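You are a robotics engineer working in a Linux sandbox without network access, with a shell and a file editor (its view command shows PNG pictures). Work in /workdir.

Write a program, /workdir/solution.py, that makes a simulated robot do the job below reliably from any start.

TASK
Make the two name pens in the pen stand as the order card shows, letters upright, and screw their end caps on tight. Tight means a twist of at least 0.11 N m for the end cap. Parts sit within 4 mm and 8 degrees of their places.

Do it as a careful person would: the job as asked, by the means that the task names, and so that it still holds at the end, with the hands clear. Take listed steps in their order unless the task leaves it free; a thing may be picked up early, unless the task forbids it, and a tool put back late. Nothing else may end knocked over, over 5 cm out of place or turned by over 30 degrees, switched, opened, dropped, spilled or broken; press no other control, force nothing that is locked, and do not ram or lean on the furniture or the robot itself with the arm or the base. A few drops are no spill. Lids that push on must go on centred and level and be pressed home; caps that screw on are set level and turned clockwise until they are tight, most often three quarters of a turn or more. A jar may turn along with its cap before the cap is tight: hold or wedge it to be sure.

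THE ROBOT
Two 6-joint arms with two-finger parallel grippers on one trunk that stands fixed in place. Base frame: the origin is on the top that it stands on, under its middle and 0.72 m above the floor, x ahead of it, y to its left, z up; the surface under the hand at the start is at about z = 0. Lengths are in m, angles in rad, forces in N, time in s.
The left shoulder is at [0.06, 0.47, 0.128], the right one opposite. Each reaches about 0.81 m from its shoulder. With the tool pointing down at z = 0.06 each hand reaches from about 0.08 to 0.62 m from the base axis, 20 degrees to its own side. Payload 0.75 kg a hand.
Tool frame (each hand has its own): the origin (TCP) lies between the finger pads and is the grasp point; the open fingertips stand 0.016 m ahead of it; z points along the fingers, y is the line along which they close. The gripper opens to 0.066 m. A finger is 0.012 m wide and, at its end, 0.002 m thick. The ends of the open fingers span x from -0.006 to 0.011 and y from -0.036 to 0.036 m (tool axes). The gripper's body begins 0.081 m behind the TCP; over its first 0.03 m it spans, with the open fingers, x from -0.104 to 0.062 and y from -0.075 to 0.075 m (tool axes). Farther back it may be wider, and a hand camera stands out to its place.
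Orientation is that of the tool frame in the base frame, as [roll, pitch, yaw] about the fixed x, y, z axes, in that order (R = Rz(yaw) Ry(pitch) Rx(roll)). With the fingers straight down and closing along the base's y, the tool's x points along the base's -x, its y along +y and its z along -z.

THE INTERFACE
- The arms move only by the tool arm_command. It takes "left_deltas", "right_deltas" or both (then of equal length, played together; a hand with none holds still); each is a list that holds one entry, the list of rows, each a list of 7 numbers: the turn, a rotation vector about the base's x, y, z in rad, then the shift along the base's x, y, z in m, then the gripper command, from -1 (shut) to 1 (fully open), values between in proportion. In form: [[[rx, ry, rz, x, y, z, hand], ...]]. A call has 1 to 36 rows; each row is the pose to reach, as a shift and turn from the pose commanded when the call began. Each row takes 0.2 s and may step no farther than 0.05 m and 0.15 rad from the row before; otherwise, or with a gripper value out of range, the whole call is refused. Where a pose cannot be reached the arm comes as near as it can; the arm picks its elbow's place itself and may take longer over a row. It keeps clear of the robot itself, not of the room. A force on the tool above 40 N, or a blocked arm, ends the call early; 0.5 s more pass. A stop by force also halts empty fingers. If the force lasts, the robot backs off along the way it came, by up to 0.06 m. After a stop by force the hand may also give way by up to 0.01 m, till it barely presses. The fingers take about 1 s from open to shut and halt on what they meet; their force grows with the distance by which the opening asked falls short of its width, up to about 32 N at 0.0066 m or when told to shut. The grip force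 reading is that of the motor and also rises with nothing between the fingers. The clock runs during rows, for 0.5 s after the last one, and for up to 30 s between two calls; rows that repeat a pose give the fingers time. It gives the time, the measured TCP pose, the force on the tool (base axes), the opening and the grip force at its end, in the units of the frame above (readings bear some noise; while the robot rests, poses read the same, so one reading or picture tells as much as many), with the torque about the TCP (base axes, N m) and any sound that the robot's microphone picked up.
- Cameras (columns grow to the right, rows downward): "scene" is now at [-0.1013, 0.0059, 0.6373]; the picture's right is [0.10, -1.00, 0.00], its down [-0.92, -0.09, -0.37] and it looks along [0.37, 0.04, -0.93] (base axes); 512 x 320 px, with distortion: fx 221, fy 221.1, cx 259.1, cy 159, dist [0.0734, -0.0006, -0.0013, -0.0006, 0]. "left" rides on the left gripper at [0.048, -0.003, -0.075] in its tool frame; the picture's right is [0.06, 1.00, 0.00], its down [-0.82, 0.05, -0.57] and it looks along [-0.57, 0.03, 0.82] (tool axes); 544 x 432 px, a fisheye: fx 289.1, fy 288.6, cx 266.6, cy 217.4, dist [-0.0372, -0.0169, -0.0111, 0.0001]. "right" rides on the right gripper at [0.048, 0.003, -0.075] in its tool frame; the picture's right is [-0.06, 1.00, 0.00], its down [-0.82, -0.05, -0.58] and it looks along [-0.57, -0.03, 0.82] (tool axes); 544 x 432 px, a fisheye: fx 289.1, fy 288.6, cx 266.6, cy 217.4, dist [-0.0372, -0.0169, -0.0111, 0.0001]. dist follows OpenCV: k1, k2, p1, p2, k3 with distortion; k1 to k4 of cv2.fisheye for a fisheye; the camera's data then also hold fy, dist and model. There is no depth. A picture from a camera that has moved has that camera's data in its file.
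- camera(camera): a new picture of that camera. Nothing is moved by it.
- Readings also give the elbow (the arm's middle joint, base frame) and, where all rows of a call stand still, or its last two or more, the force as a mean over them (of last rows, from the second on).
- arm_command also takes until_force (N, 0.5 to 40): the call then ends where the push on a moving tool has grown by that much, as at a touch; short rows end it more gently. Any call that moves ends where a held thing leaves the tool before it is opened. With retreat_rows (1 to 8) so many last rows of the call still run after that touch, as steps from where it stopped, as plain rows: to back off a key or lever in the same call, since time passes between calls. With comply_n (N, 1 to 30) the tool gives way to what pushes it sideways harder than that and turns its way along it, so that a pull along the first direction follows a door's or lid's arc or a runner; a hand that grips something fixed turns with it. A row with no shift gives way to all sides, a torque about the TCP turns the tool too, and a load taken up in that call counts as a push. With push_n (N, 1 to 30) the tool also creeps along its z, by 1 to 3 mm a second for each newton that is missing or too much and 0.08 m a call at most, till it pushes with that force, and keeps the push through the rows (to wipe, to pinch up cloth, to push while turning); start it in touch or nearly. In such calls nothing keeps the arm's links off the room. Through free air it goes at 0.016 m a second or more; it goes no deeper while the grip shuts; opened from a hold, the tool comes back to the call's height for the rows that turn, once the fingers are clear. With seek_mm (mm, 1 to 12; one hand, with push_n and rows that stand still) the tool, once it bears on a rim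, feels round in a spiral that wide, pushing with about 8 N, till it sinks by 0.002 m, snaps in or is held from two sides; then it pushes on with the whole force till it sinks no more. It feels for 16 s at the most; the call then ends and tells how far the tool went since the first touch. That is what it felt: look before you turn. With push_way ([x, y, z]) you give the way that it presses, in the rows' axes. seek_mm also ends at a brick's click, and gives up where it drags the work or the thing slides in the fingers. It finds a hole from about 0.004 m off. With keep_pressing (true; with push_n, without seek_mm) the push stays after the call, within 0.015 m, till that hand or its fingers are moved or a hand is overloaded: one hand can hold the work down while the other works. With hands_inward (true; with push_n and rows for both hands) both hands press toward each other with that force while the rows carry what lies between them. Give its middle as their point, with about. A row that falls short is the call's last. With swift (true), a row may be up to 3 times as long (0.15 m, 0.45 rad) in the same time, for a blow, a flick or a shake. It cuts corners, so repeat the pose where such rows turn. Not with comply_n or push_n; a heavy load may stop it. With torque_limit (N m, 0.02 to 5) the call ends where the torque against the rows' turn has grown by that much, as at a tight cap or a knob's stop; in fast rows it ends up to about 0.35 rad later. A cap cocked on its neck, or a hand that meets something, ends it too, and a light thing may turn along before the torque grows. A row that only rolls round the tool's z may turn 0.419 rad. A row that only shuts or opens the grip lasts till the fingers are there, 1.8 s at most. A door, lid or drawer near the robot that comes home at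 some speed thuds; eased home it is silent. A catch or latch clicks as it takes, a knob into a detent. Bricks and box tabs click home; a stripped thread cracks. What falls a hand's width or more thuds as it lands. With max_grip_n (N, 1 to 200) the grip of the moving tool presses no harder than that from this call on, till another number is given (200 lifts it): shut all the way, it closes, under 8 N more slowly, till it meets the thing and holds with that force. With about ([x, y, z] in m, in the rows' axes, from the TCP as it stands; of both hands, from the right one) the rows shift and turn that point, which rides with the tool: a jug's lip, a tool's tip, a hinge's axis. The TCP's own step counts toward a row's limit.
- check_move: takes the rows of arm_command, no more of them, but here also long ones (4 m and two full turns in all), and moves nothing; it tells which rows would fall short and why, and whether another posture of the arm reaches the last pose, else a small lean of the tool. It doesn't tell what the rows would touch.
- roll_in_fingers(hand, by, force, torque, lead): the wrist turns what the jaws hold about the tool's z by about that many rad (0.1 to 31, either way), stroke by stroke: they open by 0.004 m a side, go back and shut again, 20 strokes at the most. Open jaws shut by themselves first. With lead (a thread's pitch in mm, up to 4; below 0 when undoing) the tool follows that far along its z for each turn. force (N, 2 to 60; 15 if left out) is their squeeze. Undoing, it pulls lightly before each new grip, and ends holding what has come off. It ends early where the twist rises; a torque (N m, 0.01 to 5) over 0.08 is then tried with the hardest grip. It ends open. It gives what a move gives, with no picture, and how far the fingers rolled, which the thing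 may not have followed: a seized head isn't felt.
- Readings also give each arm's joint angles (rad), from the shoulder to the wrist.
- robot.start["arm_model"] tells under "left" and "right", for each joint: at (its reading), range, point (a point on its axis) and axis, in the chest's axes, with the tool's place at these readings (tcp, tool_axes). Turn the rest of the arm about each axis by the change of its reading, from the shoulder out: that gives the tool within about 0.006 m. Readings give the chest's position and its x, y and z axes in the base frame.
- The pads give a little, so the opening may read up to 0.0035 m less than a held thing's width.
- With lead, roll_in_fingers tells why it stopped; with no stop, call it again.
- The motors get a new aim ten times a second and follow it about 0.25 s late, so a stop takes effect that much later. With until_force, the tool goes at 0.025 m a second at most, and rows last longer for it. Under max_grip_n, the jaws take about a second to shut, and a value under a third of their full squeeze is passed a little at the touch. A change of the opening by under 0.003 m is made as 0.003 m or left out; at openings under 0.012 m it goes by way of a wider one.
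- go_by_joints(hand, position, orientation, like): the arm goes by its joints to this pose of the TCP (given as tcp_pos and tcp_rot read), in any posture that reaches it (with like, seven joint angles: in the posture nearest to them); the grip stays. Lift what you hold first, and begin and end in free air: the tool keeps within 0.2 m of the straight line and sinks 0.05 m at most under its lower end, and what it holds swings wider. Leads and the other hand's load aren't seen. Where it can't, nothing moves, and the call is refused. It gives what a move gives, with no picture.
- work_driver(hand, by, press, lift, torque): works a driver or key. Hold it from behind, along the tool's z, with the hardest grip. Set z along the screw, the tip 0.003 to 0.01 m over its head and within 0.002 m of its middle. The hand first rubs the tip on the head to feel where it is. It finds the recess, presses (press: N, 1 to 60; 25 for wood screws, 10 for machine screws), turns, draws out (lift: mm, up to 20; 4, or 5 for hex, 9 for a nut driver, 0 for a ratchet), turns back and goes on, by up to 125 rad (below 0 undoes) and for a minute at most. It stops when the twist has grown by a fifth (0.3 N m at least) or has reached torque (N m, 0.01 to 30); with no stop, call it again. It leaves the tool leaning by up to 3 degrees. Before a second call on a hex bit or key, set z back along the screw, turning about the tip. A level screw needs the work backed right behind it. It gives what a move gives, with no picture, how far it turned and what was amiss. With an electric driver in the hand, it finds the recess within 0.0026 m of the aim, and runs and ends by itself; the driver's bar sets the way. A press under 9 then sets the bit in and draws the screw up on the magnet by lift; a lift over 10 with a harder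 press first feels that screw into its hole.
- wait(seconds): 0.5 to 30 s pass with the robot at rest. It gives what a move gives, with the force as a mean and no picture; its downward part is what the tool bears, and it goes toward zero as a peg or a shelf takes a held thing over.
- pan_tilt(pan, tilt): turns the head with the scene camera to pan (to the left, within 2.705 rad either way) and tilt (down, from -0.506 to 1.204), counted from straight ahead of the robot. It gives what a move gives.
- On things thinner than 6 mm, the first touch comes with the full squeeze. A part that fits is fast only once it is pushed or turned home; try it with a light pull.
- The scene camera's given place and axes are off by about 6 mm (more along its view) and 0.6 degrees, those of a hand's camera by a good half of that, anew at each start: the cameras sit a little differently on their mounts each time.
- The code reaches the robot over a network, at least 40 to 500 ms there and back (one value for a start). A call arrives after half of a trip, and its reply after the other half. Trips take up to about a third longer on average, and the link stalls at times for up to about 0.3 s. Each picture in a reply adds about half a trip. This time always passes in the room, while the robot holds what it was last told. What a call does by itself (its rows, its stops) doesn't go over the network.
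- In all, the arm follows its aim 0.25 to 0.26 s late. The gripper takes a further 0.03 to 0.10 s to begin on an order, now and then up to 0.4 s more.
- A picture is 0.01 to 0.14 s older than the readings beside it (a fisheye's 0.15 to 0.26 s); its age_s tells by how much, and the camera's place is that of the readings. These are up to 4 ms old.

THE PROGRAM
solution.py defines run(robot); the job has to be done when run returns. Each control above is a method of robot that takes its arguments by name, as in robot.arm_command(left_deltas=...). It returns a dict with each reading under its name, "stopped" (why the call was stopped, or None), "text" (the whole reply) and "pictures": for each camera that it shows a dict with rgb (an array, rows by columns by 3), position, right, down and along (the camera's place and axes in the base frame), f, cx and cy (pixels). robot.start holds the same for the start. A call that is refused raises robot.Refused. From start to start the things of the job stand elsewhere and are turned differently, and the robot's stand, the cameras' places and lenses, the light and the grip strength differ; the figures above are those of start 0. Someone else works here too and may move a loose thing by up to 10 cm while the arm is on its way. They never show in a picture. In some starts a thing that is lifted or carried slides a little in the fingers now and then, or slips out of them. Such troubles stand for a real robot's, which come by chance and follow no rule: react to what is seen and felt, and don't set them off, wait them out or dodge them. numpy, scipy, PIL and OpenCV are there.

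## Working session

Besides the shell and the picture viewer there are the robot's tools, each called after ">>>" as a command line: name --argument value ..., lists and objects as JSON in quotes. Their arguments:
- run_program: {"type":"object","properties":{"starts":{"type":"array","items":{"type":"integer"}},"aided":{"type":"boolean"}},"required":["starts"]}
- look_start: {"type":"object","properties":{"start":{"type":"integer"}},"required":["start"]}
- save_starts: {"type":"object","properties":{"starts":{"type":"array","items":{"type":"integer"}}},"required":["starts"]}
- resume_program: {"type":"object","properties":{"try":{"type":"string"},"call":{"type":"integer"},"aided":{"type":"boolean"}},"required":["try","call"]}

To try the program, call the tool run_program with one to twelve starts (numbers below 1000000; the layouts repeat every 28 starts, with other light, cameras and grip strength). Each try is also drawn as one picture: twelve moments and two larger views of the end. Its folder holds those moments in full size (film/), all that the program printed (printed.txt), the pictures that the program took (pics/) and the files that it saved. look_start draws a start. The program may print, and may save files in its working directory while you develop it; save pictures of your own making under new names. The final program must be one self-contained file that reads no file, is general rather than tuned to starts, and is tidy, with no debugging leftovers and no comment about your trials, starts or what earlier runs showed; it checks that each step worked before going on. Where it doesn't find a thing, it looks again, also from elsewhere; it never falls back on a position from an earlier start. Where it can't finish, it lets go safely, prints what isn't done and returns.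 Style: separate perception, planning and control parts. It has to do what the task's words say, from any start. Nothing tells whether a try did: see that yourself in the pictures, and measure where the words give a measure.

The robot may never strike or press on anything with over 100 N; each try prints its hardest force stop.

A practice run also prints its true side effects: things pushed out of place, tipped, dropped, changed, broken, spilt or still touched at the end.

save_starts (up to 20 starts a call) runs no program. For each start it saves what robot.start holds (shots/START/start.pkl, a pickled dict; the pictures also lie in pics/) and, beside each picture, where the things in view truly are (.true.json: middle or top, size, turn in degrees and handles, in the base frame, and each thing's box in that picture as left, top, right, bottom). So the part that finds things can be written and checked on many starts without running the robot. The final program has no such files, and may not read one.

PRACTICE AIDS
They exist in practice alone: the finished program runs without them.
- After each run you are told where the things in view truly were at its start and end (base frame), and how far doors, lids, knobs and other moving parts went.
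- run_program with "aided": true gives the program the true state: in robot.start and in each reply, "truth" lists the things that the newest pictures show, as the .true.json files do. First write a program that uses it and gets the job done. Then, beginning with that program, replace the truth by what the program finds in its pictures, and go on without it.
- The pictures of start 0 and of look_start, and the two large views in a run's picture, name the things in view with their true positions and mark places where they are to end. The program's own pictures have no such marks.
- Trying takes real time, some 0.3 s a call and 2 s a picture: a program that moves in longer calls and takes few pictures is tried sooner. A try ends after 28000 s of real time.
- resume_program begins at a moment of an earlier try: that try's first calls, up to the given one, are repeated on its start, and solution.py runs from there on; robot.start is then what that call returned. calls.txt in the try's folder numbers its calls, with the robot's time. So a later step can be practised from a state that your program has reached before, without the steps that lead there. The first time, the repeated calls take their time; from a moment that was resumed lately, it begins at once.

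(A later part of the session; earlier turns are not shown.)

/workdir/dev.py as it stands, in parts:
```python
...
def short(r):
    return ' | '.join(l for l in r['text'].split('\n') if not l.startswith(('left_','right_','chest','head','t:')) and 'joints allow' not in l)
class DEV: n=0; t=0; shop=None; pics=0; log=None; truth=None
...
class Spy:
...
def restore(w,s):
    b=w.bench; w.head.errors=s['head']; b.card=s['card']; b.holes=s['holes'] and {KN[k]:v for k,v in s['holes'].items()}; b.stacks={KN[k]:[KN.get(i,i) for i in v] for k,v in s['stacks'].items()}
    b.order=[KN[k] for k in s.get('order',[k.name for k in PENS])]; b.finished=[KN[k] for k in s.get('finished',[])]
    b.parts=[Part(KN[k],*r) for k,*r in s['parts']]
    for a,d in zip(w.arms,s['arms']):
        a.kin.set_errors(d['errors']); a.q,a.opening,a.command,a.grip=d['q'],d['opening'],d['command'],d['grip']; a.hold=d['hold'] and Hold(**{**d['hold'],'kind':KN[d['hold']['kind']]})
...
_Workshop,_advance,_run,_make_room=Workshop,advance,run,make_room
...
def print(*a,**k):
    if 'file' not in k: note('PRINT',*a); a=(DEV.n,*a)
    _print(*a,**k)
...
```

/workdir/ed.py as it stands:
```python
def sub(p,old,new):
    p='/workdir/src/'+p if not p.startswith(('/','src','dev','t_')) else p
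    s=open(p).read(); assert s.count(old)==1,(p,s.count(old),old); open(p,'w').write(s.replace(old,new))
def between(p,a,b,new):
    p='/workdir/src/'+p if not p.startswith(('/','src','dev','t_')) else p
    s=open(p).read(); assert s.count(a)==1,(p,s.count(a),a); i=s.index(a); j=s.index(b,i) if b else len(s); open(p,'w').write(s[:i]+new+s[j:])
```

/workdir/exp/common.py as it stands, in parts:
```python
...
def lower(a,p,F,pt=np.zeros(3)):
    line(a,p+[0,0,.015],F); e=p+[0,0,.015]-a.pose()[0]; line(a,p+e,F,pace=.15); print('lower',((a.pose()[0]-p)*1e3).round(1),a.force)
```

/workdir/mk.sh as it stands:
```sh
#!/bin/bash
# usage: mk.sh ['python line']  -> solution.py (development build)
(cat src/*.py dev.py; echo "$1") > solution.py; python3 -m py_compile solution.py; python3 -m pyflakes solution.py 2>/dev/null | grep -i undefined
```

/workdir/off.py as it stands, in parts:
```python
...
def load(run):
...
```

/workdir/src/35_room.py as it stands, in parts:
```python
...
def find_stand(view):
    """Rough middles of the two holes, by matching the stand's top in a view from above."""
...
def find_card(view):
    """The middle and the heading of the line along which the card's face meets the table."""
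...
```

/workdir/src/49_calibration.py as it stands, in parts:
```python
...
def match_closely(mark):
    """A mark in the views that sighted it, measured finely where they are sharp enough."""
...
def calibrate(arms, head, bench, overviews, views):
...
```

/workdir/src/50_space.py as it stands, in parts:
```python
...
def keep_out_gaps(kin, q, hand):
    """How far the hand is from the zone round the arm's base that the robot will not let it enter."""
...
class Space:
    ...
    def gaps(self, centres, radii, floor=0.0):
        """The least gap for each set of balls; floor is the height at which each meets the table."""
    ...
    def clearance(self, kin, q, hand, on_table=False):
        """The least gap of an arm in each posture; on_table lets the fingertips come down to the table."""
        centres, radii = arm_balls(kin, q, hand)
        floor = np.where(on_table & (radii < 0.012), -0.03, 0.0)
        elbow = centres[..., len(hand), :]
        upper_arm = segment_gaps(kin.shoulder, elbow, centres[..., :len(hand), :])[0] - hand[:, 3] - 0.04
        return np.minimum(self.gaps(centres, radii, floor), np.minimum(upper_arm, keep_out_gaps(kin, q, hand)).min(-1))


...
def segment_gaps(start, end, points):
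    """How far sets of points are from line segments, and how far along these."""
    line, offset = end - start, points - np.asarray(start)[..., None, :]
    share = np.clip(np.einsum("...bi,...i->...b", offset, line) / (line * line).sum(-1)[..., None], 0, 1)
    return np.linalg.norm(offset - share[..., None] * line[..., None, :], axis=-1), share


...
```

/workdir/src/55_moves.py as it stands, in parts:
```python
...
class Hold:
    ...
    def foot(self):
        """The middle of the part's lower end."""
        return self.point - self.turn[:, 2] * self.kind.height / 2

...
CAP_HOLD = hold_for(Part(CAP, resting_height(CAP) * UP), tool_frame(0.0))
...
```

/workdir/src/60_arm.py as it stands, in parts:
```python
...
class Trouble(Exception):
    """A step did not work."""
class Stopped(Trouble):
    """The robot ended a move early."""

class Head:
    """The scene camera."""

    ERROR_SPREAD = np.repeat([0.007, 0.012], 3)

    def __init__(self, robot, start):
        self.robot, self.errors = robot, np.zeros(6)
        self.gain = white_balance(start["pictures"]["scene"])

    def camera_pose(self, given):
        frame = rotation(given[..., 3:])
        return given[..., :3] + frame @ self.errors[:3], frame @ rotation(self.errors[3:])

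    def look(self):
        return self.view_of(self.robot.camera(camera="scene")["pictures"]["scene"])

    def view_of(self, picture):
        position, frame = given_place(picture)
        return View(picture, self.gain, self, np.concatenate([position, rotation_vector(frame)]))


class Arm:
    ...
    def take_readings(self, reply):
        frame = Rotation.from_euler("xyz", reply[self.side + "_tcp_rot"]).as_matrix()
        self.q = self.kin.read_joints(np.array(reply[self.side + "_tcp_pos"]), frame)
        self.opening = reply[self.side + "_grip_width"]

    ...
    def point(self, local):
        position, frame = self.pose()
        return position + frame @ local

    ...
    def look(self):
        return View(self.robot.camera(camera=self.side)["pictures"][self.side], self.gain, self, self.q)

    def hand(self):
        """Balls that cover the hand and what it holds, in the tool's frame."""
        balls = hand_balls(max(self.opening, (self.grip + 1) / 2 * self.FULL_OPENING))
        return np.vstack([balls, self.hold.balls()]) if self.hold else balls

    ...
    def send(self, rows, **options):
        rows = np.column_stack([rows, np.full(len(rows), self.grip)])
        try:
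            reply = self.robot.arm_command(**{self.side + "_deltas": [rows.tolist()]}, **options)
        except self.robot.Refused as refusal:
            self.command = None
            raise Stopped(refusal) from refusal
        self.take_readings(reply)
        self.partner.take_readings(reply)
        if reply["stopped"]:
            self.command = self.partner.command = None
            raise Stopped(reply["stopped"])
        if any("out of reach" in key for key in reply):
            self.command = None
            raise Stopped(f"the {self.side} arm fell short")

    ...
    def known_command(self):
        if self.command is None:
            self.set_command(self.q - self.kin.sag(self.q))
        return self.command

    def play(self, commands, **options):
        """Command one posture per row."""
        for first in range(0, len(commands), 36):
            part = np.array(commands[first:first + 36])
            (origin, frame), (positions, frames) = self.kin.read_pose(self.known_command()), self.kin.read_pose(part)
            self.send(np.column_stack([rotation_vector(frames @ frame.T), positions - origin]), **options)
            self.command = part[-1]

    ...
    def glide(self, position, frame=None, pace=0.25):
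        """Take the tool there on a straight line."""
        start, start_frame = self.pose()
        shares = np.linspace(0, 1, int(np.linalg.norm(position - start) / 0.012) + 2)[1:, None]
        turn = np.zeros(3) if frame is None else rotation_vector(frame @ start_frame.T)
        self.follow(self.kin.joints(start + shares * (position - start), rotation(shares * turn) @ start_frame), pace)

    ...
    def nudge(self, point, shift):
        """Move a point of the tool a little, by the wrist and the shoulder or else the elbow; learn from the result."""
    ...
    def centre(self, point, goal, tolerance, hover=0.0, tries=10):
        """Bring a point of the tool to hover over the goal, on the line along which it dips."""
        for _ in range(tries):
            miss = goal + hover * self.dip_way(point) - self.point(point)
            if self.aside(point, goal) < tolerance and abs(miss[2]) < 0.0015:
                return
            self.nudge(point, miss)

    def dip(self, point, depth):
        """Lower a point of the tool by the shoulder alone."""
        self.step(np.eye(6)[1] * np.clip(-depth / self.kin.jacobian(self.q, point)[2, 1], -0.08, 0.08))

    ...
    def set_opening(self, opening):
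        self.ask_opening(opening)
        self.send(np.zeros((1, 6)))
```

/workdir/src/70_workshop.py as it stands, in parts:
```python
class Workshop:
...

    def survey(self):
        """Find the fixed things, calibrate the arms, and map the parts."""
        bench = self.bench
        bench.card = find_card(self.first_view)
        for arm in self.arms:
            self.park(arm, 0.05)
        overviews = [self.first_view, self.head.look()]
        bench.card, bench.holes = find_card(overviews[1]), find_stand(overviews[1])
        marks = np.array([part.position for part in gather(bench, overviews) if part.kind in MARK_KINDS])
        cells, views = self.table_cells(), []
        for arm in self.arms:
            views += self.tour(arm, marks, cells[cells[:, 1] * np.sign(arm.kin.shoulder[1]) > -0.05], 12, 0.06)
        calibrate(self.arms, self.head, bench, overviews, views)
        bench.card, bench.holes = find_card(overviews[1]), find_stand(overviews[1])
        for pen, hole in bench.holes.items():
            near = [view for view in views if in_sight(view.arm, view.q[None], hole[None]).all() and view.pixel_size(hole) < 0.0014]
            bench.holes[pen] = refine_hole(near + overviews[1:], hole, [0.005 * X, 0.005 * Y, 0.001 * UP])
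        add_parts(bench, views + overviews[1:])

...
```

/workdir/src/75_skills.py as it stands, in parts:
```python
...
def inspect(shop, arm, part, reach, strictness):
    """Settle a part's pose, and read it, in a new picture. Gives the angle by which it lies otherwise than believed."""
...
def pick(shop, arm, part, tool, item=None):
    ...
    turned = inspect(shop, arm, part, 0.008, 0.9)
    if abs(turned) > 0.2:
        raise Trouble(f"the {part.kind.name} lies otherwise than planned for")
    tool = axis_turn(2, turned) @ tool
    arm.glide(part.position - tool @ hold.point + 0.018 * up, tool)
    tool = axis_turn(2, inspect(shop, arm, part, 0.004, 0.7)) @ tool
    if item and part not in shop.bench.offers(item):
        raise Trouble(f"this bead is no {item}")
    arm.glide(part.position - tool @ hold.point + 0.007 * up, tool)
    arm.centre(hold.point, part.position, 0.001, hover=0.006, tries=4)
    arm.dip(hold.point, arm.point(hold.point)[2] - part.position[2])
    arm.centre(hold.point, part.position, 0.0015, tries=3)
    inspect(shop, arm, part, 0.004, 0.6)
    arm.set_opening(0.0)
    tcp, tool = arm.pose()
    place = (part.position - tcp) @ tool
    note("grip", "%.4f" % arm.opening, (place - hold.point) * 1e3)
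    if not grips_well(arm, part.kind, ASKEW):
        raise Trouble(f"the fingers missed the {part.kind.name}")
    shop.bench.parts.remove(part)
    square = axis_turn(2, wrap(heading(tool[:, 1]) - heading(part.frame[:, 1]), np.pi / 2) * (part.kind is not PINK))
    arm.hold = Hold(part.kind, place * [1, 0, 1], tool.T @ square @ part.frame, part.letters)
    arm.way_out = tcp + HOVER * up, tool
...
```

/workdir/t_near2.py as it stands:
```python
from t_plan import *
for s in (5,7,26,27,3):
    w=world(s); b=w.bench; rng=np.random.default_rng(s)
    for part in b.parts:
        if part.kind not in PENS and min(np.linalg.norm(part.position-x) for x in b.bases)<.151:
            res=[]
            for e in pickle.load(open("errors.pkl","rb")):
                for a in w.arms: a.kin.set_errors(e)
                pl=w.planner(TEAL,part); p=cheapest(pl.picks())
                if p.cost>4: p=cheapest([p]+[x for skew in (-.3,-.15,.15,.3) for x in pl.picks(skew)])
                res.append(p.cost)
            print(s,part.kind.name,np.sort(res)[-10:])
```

View /workdir/runs/050_start36/film.png

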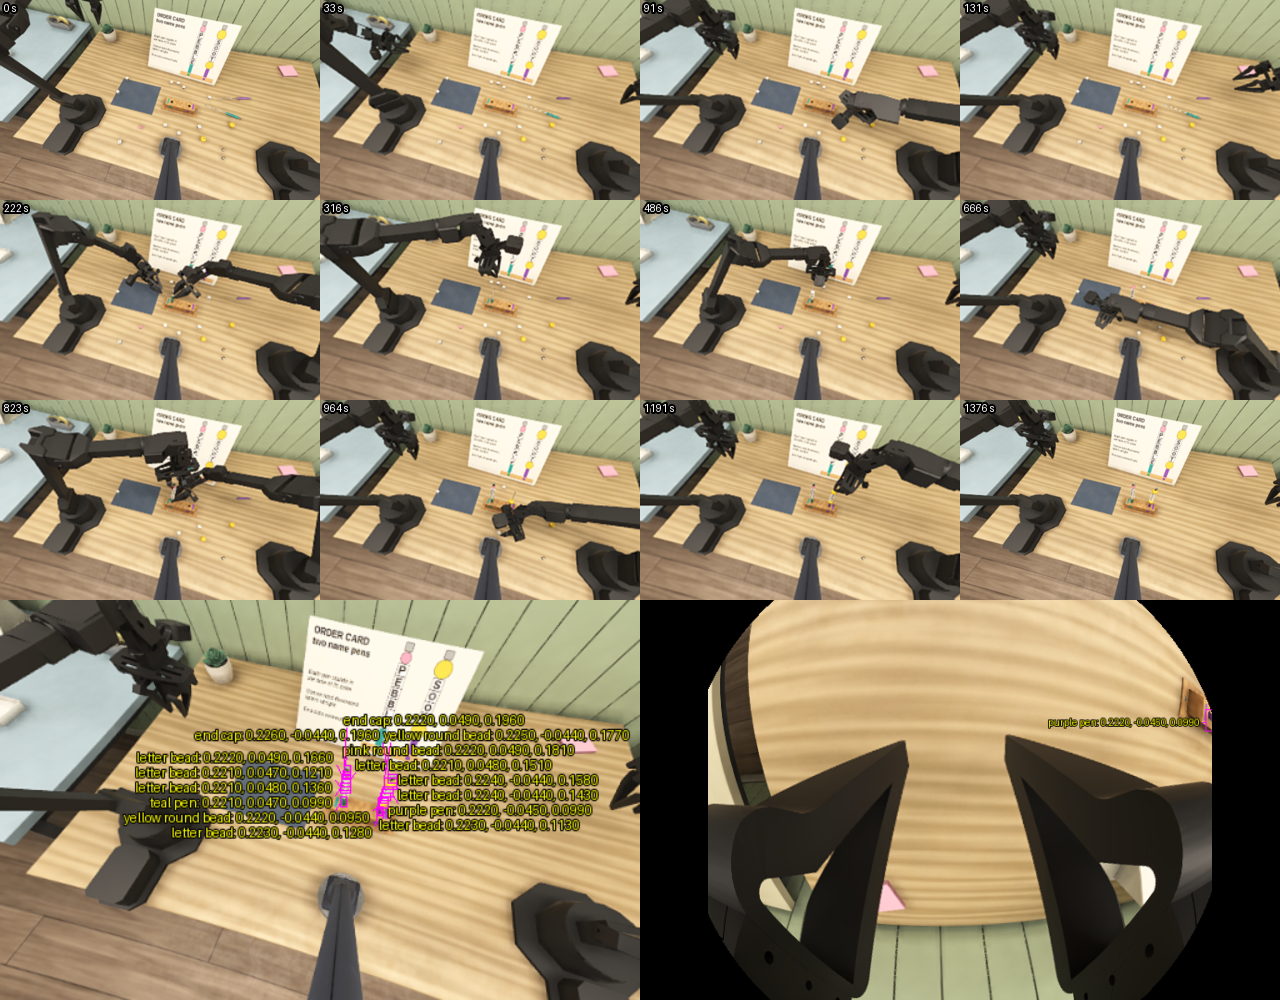

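```bash
cd /workdir && ls runs/050_start36/looks | sed -n '/^05[0-3]/p' | tr '\n' ' '; cat > x_tw.py <<'E'
def run(robot):
    spy=Spy(robot); spy.start=pickle.load(open('/workdir/runs/050_start36/start.pkl','rb')); w=DEV.shop=_Workshop(spy)
    restore(w,pickle.load(open(glob.glob('/workdir/runs/050_start36/looks/%04d*'%CALL)[0],'rb'))['state']); a=w.arms[0]
    def tr():
        t=robot.camera(camera='scene').get('truth') or []
        t=t['things'] if isinstance(t,dict) else t
        return ' '.join('%s%.0f'%(x['name'][0],x['yaw']) for x in t if x['centre'][2]>.08)
    a.set_opening(0.0); c=a.known_command().copy(); print('start',tr())
    for k in range(1,27):
        c2=c+np.eye(6)[5]*(.07*k); a.play([c2]*3); r=robot.wait(seconds=.5); a.take_readings(r)
        print('cmd %.2f lag %.3f tz %.3f helper tz %.3f'%(c2[5]-c[5],c2[5]-a.q[5],r['left_torque'][2],r['right_torque'][2]),tr() if k%2==0 else '',short(r)[:80] if 'sound' in r['text'].lower() else '')
import glob
E
./mk.sh "$(cat x_tw.py)
CALL=509"
```

```text
0501_regrip_left.pkl 0509_regrip_left.pkl 0517_regrip_left.pkl 0526_regrip_left.pkl 
```

```bash
cd /workdir && sed -n '508,514p' runs/050_start36/calls.txt | cut -c1-120; grep -n "^50[5-9] \|^51[0-3] " runs/050_start36/log.txt runs/050_start36/steps.txt | cut -c1-200
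```

```text
508 822.3 s arm_command
509 822.6 s camera
510 824.4 s arm_command
511 825.8 s arm_command
512 827.2 s arm_command
513 828.3 s go_by_joints
514 829.7 s arm_command
runs/050_start36/log.txt:150:505 torque [-22.   8.  12.]
runs/050_start36/log.txt:151:505 stroke 1.77 0.0124 [ 4.1 -6.2  3.7]
runs/050_start36/log.txt:152:509 regrip 0.34 [ 2.2  2.4 -1.8]
runs/050_start36/log.txt:153:512 STOP stopped in row 3 (left hand): the torque grew by the amount asked; the commanded pose is now the measured one
runs/050_start36/log.txt:154:512 torque [-12.   0. -10.]
runs/050_start36/log.txt:155:512 stroke -1.28 0.0124 [ 2.  -5.7  2.8]
runs/050_start36/steps.txt:113:506 l tighten q -1.24 0.32 1.22 0.05 1.58 1.77 ask   0.0   0.0   0.0   0.0   0.0   0.0 got  -0.1   0.4  -0.6   0.0   0.3  -1.1
runs/050_start36/steps.txt:114:510 l nudge q -1.25 0.32 1.22 0.05 1.57 -1.79 ask   0.0   4.2   0.0  13.2   8.7   0.0 got   0.7   1.8   0.6  12.0   7.2   6.2
```

>>> resume_program --try "050_start36" --call 509 --aided true

```text
start 36: the program crashed; ended at 850 s after 23 calls; force stops 0; side effects: bead pen0 is still touched; bead cap1 is still touched; picture: runs/054_start36/film.png
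truly, at the start (base frame, m): teal pen middle [0.254, -0.219, 0.006], turned 170.0 degrees; letter bead middle [0.32, 0.339, 0.008], turned -28.0 degrees; letter bead middle [0.364, 0.079, 0.008], turned 11.0 degrees; letter bead middle [0.102, 0.048, 0.008], turned -76.0 degrees; letter bead middle [-0.029, 0.231, 0.008], turned 118.0 degrees; letter bead middle [0.369, 0.039, 0.008], turned 7.0 degrees; letter bead middle [0.32, -0.145, 0.008], turned -99.0 degrees; pink round bead middle [0.062, 0.163, 0.007], turned -174.0 degrees; purple pen middle [0.351, -0.273, 0.006], turned -165.0 degrees; yellow round bead middle [0.086, -0.139, 0.011], turned -137.0 degrees; letter bead middle [0.082, -0.024, 0.008], turned 123.0 degrees; letter bead middle [0.219, 0.353, 0.008], turned 146.0 degrees; letter bead middle [0.14, -0.114, 0.008], turned -146.0 degrees; letter bead middle [0.349, 0.003, 0.008], turned 5.0 degrees; yellow round bead middle [0.192, -0.264, 0.011], turned 113.0 degrees; end cap middle [0.03, -0.233, 0.007], turned 152.0 degrees
truly, at the end (base frame, m): teal pen middle [0.223, 0.044, 0.099], turned -48.0 degrees; letter bead middle [0.223, 0.045, 0.091], turned -166.0 degrees; letter bead middle [0.224, 0.044, 0.106], turned 22.0 degrees; letter bead middle [0.225, 0.044, 0.136], turned 27.0 degrees; letter bead middle [0.224, 0.044, 0.121], turned -69.0 degrees; letter bead middle [0.226, 0.044, 0.151], turned 114.0 degrees; letter bead middle [0.226, 0.044, 0.166], turned -48.0 degrees; pink round bead middle [0.227, 0.043, 0.181], turned 134.0 degrees; purple pen middle [0.351, -0.273, 0.006], turned -165.0 degrees; yellow round bead middle [0.086, -0.139, 0.011], turned -137.0 degrees; letter bead middle [0.082, -0.024, 0.008], turned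 123.0 degrees; letter bead middle [0.219, 0.353, 0.008], turned 146.0 degrees; letter bead middle [0.14, -0.114, 0.008], turned -146.0 degrees; yellow round bead middle [0.192, -0.264, 0.011], turned 113.0 degrees; end cap middle [0.03, -0.233, 0.007], turned 152.0 degrees; end cap middle [0.227, 0.043, 0.196], turned 2.0 degrees
1 start t-59 l-175 l16 l21 l-74 l110 l-54 p129
2 cmd 0.07 lag 0.018 tz 0.120 helper tz -0.050  
3 cmd 0.14 lag 0.002 tz -0.030 helper tz 0.030 t-57 l-173 l18 l23 l-72 l112 l-52 p131 
4 cmd 0.21 lag 0.002 tz -0.020 helper tz 0.090  
5 cmd 0.28 lag 0.014 tz 0.110 helper tz -0.010 t-57 l-173 l19 l24 l-71 l113 l-51 p132 
6 cmd 0.35 lag 0.017 tz 0.150 helper tz -0.020  
7 cmd 0.42 lag 0.028 tz 0.150 helper tz -0.100 t-57 l-173 l19 l24 l-72 l113 l-51 p132 
8 cmd 0.49 lag 0.029 tz 0.200 helper tz -0.140  
9 cmd 0.56 lag 0.028 tz 0.170 helper tz -0.130 t-57 l-173 l18 l23 l-72 l112 l-51 p132 
Traceback (most recent call last):
  File "solution.py", line 2390, in run
    c2=c+np.eye(6)[5]*(.07*k); a.play([c2]*3); r=robot.wait(seconds=.5); a.take_readings(r)
                               ~~~~~~^^^^^^^^
  File "solution.py", line 2377, in play_spy
    q=self.q.copy(); c=self.known_command().copy(); _play(self,commands,**o)
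                                                    ~~~~~^^^^^^^^^^^^^^^^^^^
  File "solution.py", line 1636, in play
    self.send(np.column_stack([rotation_vector(frames @ frame.T), positions - origin]), **options)
    ~~~~~~~~~^^^^^^^^^^^^^^^^^^^^^^^^^^^^^^^^^^^^^^^^^^^^^^^^^^^^^^^^^^^^^^^^^^^^^^^^^^^^^^^^^^^^^
  File "solution.py", line 1612, in send
    raise Stopped(reply["stopped"])
<run_path>.Stopped: stopped in row 3 (left hand): the held thing left the tool; the commanded pose is now the measured one
```

```bash
cd /workdir && cat > x_tw.py <<'E'
def run(robot):
    spy=Spy(robot); spy.start=pickle.load(open('/workdir/runs/050_start36/start.pkl','rb')); w=DEV.shop=_Workshop(spy)
    restore(w,pickle.load(open(glob.glob('/workdir/runs/050_start36/looks/%04d*'%CALL)[0],'rb'))['state']); a=w.arms[0]
    def tr():
        t=robot.camera(camera='left').get('truth') or []
        t=t['things'] if isinstance(t,dict) else t
        return ' '.join('%s%.0f'%(x['name'][0],x['yaw']) for x in t if x['centre'][2]>.08 and x['name'][0] in 'te')
    a.nudge(CAP_HOLD.foot(),np.array([2.2,2.4,-1.8])*1e-3)
    a.set_opening(0.0); c=a.known_command().copy(); print('start',tr(),a.opening)
    for k in range(1,25):
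        c2=c+np.eye(6)[5]*(.1*k)
        try: a.play([c2]*3)
        except Stopped as e: print(str(e)[:70])
        r=robot.wait(seconds=.5); a.take_readings(r)
        print('cmd %.2f lag %.3f tz %.2f helper %.2f w %.4f'%(c2[5]-c[5],c2[5]-a.q[5],r['left_torque'][2],r['right_torque'][2],a.opening),tr(),short(r)[:80] if 'sound' in r['text'].lower() else '')
import glob
E
./mk.sh "$(cat x_tw.py)
CALL=509"
```

```text
(no output)
```

>>> resume_program --try "050_start36" --call 509 --aided true

```text
start 36: the program ran to its end; ended at 902 s after 75 calls; force stops 0; side effects: bead pen0 is still touched; bead cap1 is still touched; picture: runs/055_start36/film.png
truly, at the start (base frame, m): teal pen middle [0.254, -0.219, 0.006], turned 170.0 degrees; letter bead middle [0.32, 0.339, 0.008], turned -28.0 degrees; letter bead middle [0.364, 0.079, 0.008], turned 11.0 degrees; letter bead middle [0.102, 0.048, 0.008], turned -76.0 degrees; letter bead middle [-0.029, 0.231, 0.008], turned 118.0 degrees; letter bead middle [0.369, 0.039, 0.008], turned 7.0 degrees; letter bead middle [0.32, -0.145, 0.008], turned -99.0 degrees; pink round bead middle [0.062, 0.163, 0.007], turned -174.0 degrees; purple pen middle [0.351, -0.273, 0.006], turned -165.0 degrees; yellow round bead middle [0.086, -0.139, 0.011], turned -137.0 degrees; letter bead middle [0.082, -0.024, 0.008], turned 123.0 degrees; letter bead middle [0.219, 0.353, 0.008], turned 146.0 degrees; letter bead middle [0.14, -0.114, 0.008], turned -146.0 degrees; letter bead middle [0.349, 0.003, 0.008], turned 5.0 degrees; yellow round bead middle [0.192, -0.264, 0.011], turned 113.0 degrees; end cap middle [0.03, -0.233, 0.007], turned 152.0 degrees
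truly, at the end (base frame, m): teal pen middle [0.22, 0.047, 0.099], turned -61.0 degrees; letter bead middle [0.221, 0.046, 0.091], turned -177.0 degrees; letter bead middle [0.22, 0.047, 0.106], turned 14.0 degrees; letter bead middle [0.22, 0.047, 0.136], turned 20.0 degrees; letter bead middle [0.22, 0.047, 0.121], turned -76.0 degrees; letter bead middle [0.22, 0.047, 0.151], turned 109.0 degrees; letter bead middle [0.22, 0.047, 0.166], turned -55.0 degrees; pink round bead middle [0.221, 0.048, 0.181], turned 128.0 degrees; purple pen middle [0.351, -0.273, 0.006], turned -165.0 degrees; yellow round bead middle [0.086, -0.139, 0.011], turned -137.0 degrees; letter bead middle [0.082, -0.024, 0.008], turned 123.0 degrees; letter bead middle [0.219, 0.353, 0.008], turned 146.0 degrees; letter bead middle [0.14, -0.114, 0.008], turned -146.0 degrees; letter bead middle [0.349, 0.003, 0.008], turned 5.0 degrees; yellow round bead middle [0.192, -0.264, 0.011], turned 113.0 degrees; end cap middle [0.03, -0.233, 0.007], turned 152.0 degrees
2 start t-59 e-11 0.013
3 cmd 0.10 lag 0.016 tz 0.09 helper -0.06 w 0.0130 t-59 e-11 
4 cmd 0.20 lag 0.009 tz 0.06 helper -0.01 w 0.0127 t-59 e-11 
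5 cmd 0.30 lag 0.004 tz 0.02 helper 0.00 w 0.0124 t-59 e-11 
6 cmd 0.40 lag 0.020 tz 0.14 helper -0.04 w 0.0124 t-59 e-11 
7 cmd 0.50 lag 0.028 tz 0.23 helper -0.20 w 0.0124 t-59 e-12 
8 cmd 0.60 lag 0.031 tz 0.26 helper -0.18 w 0.0126 t-60 e-13 
9 cmd 0.70 lag 0.031 tz 0.19 helper -0.16 w 0.0130 t-60 e-13 
10 cmd 0.80 lag 0.018 tz 0.15 helper -0.11 w 0.0130 t-61 e-13 
11 cmd 0.90 lag 0.014 tz 0.12 helper -0.13 w 0.0130 t-60 e-13 
12 cmd 1.00 lag 0.008 tz 0.07 helper -0.05 w 0.0128 t-60 e-13 
13 cmd 1.10 lag 0.000 tz 0.01 helper 0.02 w 0.0124 t-60 e-12 
14 cmd 1.20 lag 0.021 tz 0.10 helper -0.08 w 0.0124 t-60 e-13 
15 cmd 1.30 lag 0.035 tz 0.27 helper -0.18 w 0.0124 t-60 e-13 
16 cmd 1.40 lag 0.032 tz 0.26 helper -0.19 w 0.0127 t-61 e-14 
17 cmd 1.50 lag 0.025 tz 0.19 helper -0.14 w 0.0130 t-61 e-13 
18 cmd 1.60 lag 0.020 tz 0.15 helper -0.12 w 0.0131 t-61 e-13 
19 cmd 1.70 lag 0.018 tz 0.08 helper -0.11 w 0.0131 t-61 
20 cmd 1.80 lag 0.012 tz 0.04 helper -0.04 w 0.0128 t-61 
21 cmd 1.90 lag 0.005 tz -0.03 helper 0.03 w 0.0124 t-60 
22 cmd 2.00 lag 0.019 tz 0.18 helper -0.09 w 0.0124 t-60 
23 cmd 2.10 lag 0.031 tz 0.28 helper -0.19 w 0.0124 t-61 
24 cmd 2.20 lag 0.029 tz 0.22 helper -0.15 w 0.0128 t-61 
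25 cmd 2.30 lag 0.023 tz 0.19 helper -0.14 w 0.0130 t-61 
26 cmd 2.40 lag 0.021 tz 0.18 helper -0.13 w 0.0131 t-61
```

```bash
cd /workdir && cat src/49_calibration.py | sed -n 1,111p | grep -n "overviews\|head" ; python3 - <<'E'
from ed import *
sub('50_space.py','''        floor = np.where(on_table & (radii < 0.012), -0.03, 0.0)
        elbow = centres[..., len(hand), :]
        upper_arm = segment_gaps(kin.shoulder, elbow, centres[..., :len(hand), :])[0] - hand[:, 3] - 0.04
        return np.minimum(self.gaps(centres, radii, floor), np.minimum(upper_arm, keep_out_gaps(kin, q, hand)).min(-1))
''','''        daring = on_table & (radii < 0.012)
        elbow = centres[..., len(hand), :]
        upper_arm = segment_gaps(kin.shoulder, elbow, centres[..., :len(hand), :])[0] - hand[:, 3] - 0.04
        keep_out = keep_out_gaps(kin, q, hand)
        keep_out = np.where(daring[:len(hand)], np.maximum(keep_out, 0.0024 + keep_out / 8), keep_out)
        return np.minimum(self.gaps(centres, radii, -0.03 * daring), np.minimum(upper_arm, keep_out).min(-1))
''')
sub('50_space.py','''"""The least gap of an arm in each posture; on_table lets the fingertips come down to the table."""''',
'''"""The least gap of an arm in each posture.

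        on_table lets the fingertips come down to the table and, if need be, try the rim of the keep-out zone.
        """''')
sub('60_arm.py','''class Head:''','''class FellShort(Stopped):
    """The arm came only as near as it could."""


class Head:''')
sub('60_arm.py','raise Stopped(f"the {self.side} arm fell short")','raise FellShort(f"the {self.side} arm fell short")')
sub('60_arm.py','''    def view_of(self, picture):''','''    def turn(self, pan, tilt):
        self.robot.pan_tilt(pan=pan, tilt=tilt)

    def view_of(self, picture):''')
sub('75_skills.py','''    arm.glide(part.position - tool @ hold.point + 0.007 * up, tool)
    arm.centre(hold.point, part.position, 0.001, hover=0.006, tries=4)
    arm.dip(hold.point, arm.point(hold.point)[2] - part.position[2])
    arm.centre(hold.point, part.position, 0.0015, tries=3)
    inspect(shop, arm, part, 0.004, 0.6)
    arm.set_opening(0.0)
''','''    with suppress(FellShort):
        arm.glide(part.position - tool @ hold.point + 0.007 * up, tool)
        arm.centre(hold.point, part.position, 0.001, hover=0.006, tries=4)
    with suppress(FellShort):
        arm.dip(hold.point, arm.point(hold.point)[2] - part.position[2])
        arm.centre(hold.point, part.position, 0.0015, tries=3)
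    inspect(shop, arm, part, 0.004, 0.6)
    if np.linalg.norm(arm.point(hold.point) - part.position) > 0.007:
        raise Trouble(f"the fingers do not get round the {part.kind.name}")
    arm.set_opening(0.0)
''')
sub('70_workshop.py','''    def survey(self):''','''    def overview(self):
        """A picture from the head that shows the stand and, if it can be had, the card."""
        views = [self.head.look()]
        for pan, tilt in ((0.0, 1.2), (0.0, 1.0), (0.3, 1.1), (-0.3, 1.1)):
            if find_stand(views[-1]) and find_card(views[-1]):
                break
            self.head.turn(pan, tilt)
            views.append(self.head.look())
        for view in reversed(views):
            if find_stand(view):
                return view
        raise Trouble("the pen stand is not to be seen")

    def survey(self):''')
sub('70_workshop.py','overviews = [self.first_view, self.head.look()]','overviews = [self.first_view, self.overview()]')
E
python3 t_near2.py; cat src/49_calibration.py
```

```text
65:def adjust(arms, head, marks, matches):
66:    """Bundle adjustment of the arms' errors, the head's error and the marks' places."""
67:    groups = [[match for match in matches if match.view.arm is owner] for owner in (*arms, head)]
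69:            for owner, group in zip((*arms, head), groups) if group]
75:        *arm_errors, head.errors, moves = np.split(x * spread, np.cumsum([len(part) for part in spreads[:-1]]))
93:    first = np.concatenate([arms[0].kin.errors, arms[1].kin.errors, head.errors, np.zeros(2 * len(marks))]) / spread
98:def calibrate(arms, head, bench, overviews, views):
101:    marks = [part for part in gather(bench, overviews) if part.kind in MARK_KINDS]
105:        adjust(arms, head, marks, matches)
106:        for view in overviews + views:
109:            marks = [part for part in gather(bench, overviews + views) if part.kind in MARK_KINDS and len(part.sighted) > 2]
0 5 pink bead [1.7 1.8 1.9 2.2 2.5 3.2 4.2 4.6 4.7 4.8]
0 7 letter bead [1.1 1.2 1.4 1.4 1.5 1.7 2.1 2.2 2.6 4.4]
0 26 letter bead [1.4 1.5 1.7 2.  2.2 2.6 3.9 4.  4.2 5.4]
0 27 end cap [1.1 1.1 1.1 1.3 1.3 1.5 2.  2.1 2.2 2.7]
0 3 letter bead [0.6 0.6 0.6 0.6 0.7 0.7 0.7 0.7 0.7 0.8]
0 3 letter bead [0.8 0.8 0.8 0.8 0.8 0.8 0.9 1.  1.1 1.3]


# ---- Calibration of both arms and the scene camera on the beads that lie about

MARK_KINDS = (CUBE, PINK, YELLOW, TEAL, PURPLE)
FINGERTIPS = np.array([[0.0088, -0.033, 0.016], [0.0088, 0.033, 0.016]])    # their near corners, wide open


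def find_fingertips(arm, views):
    """The directions in which the hand's camera sees the corners of its open fingers."""
    backdrop = np.percentile([view.rgb.mean(2) for view in views], 80, axis=0)
    corners = []
    for tip in FINGERTIPS:
        column, row = arm.lens.pixels((tip - arm.mount[0]) @ arm.mount[1]).astype(int) - 40
        patch = cv2.resize(backdrop[row:row + 80, column:column + 80], None, fx=4, fy=4, interpolation=cv2.INTER_CUBIC)
        rows, columns = np.nonzero(patch < np.percentile(patch, [2, 90]).mean())
        best = np.argmin(rows + 0.6 * np.sign(tip[1]) * columns)
        corners.append([column + (columns[best] - 1.5) / 4, row + (rows[best] - 1.5) / 4])
    return arm.lens.directions(corners)


@dataclass
class Match:
    """A mark as one view shows it."""
    view: View
    mark: Part
    direction: np.ndarray
    doubt: float


def match_roughly(view, marks):
    """The marks that an uncalibrated view shows, told by their pattern."""
    found = [(spot.kind, place) for spot, place in sightings(view, slack=0.15) if spot.kind in MARK_KINDS]
    if len(found) < 4:
        return []
    seen, expected = view.toward([place for _, place in found]), view.toward([mark.position for mark in marks])
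    unlike = 9.0 * np.array([[mark.kind is not kind for kind, _ in found] for mark in marks])
    best = 3.0, []
    for i, j in np.argwhere(cdist(expected, seen) + unlike < 0.2):
        turn = rotation(np.cross(expected[i], seen[j]))
        for gate in (0.07, 0.05, 0.035):
            misses = cdist(expected @ turn.T, seen) + unlike
            rows, columns = linear_sum_assignment(np.minimum(misses, gate))
            near = misses[rows, columns] < gate
            rows, columns = rows[near], columns[near]
            if len(rows) < 3:
                break
            turn = Rotation.align_vectors(seen[columns], expected[rows])[0].as_matrix()
        score = (1 - 0.5 * misses[rows, columns] / gate).sum() - 3 * np.linalg.norm(rotation_vector(turn))
        if score > best[0]:
            best = score, [Match(view, marks[row], seen[column], 3.0) for row, column in zip(rows, columns)]
    return best[1]


def match_closely(mark):
    """A mark in the views that sighted it, measured finely where they are sharp enough."""
    matches = []
    for view, place in mark.sighted:
        fit = locate(view, Part(mark.kind, place), 0.004) if mark.kind not in PENS and view.pixel_size(place) < 0.0016 else None
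        is_fine = fit is not None and fit.score > mark.kind.least_score
        matches.append(Match(view, mark, view.toward(fit.position if is_fine else place), 1.0 if is_fine else 4.0))
    return matches


def adjust(arms, head, marks, matches):
    """Bundle adjustment of the arms' errors, the head's error and the marks' places."""
    groups = [[match for match in matches if match.view.arm is owner] for owner in (*arms, head)]
    data = [(owner, *map(np.array, zip(*[(m.view.q, marks.index(m.mark), m.direction, m.doubt) for m in group])))
            for owner, group in zip((*arms, head), groups) if group]
    places = np.array([mark.position for mark in marks])
    spreads = [Kinematics.ERROR_SPREAD, Kinematics.ERROR_SPREAD, Head.ERROR_SPREAD, np.full(2 * len(marks), 0.03)]
    spread = np.concatenate(spreads)

    def take(x):
        *arm_errors, head.errors, moves = np.split(x * spread, np.cumsum([len(part) for part in spreads[:-1]]))
        for arm, errors in zip(arms, arm_errors):
            arm.kin.set_errors(errors)
        return places + np.pad(moves.reshape(-1, 2), ((0, 0), (0, 1)))

    def residuals(x):
        points, parts = take(x), [x]
        for arm in arms:
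            position, frame = arm.camera_in_hand()
            parts.append((unit((FINGERTIPS - position) @ frame) - arm.fingertips).ravel() / 0.002)
        for owner, q, numbers, seen, doubt in data:
            position, frame = owner.camera_pose(q)
            lines = apply(transpose(frame), points[numbers] - position)
            misses = (unit(lines) - seen) / (doubt * (0.0011 + 0.0003 / np.linalg.norm(lines, axis=1)))[:, None]
            squares = (misses ** 2).sum(1, keepdims=True) / 4 + 1e-12
            parts.append((misses * np.sqrt(np.log1p(squares) / squares)).ravel())
        return np.concatenate(parts)

    first = np.concatenate([arms[0].kin.errors, arms[1].kin.errors, head.errors, np.zeros(2 * len(marks))]) / spread
    for mark, place in zip(marks, take(least_squares(residuals, first, max_nfev=60).x)):
        mark.position = place


def calibrate(arms, head, bench, overviews, views):
    for arm in arms:
        arm.fingertips = find_fingertips(arm, [view for view in views if view.arm is arm])
    marks = [part for part in gather(bench, overviews) if part.kind in MARK_KINDS]
    matches = [match for view in views for match in match_roughly(view, marks)]
    matches += [match for mark in marks for match in match_closely(mark)]
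    for again in (True, True, False):
        adjust(arms, head, marks, matches)
        for view in overviews + views:
            view.update()
        if again:
            marks = [part for part in gather(bench, overviews + views) if part.kind in MARK_KINDS and len(part.sighted) > 2]
            matches = [match for mark in marks for match in match_closely(mark)]
    return matches
```

```bash
cd /workdir && python3 - <<'E'
from ed import *
sub('70_workshop.py','''        calibrate(self.arms, self.head, bench, overviews, views)
        bench.card, bench.holes = find_card(overviews[1]), find_stand(overviews[1])
''','''        calibrate(self.arms, self.head, bench, overviews, views)
        bench.card, bench.holes = find_card(overviews[1]) or bench.card, find_stand(overviews[1]) or bench.holes
''')
sub('70_workshop.py','''        bench.card, bench.holes = find_card(overviews[1]), find_stand(overviews[1])
''','''        bench.card, bench.holes = find_card(overviews[1]) or bench.card, find_stand(overviews[1])
''')
sub('49_calibration.py','''    return matches
''' if 0 else '''for match in match_closely(mark)]
    return matches''','''for match in match_closely(mark)]''')
E
tail -c 200 src/49_calibration.py | cat -A | tail -2; ./mk.sh ''
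```

```text
      marks = [part for part in gather(bench, overviews + views) if part.kind in MARK_KINDS and len(part.sighted) > 2]$
            matches = [match for mark in marks for match in match_closely(mark)]$
```

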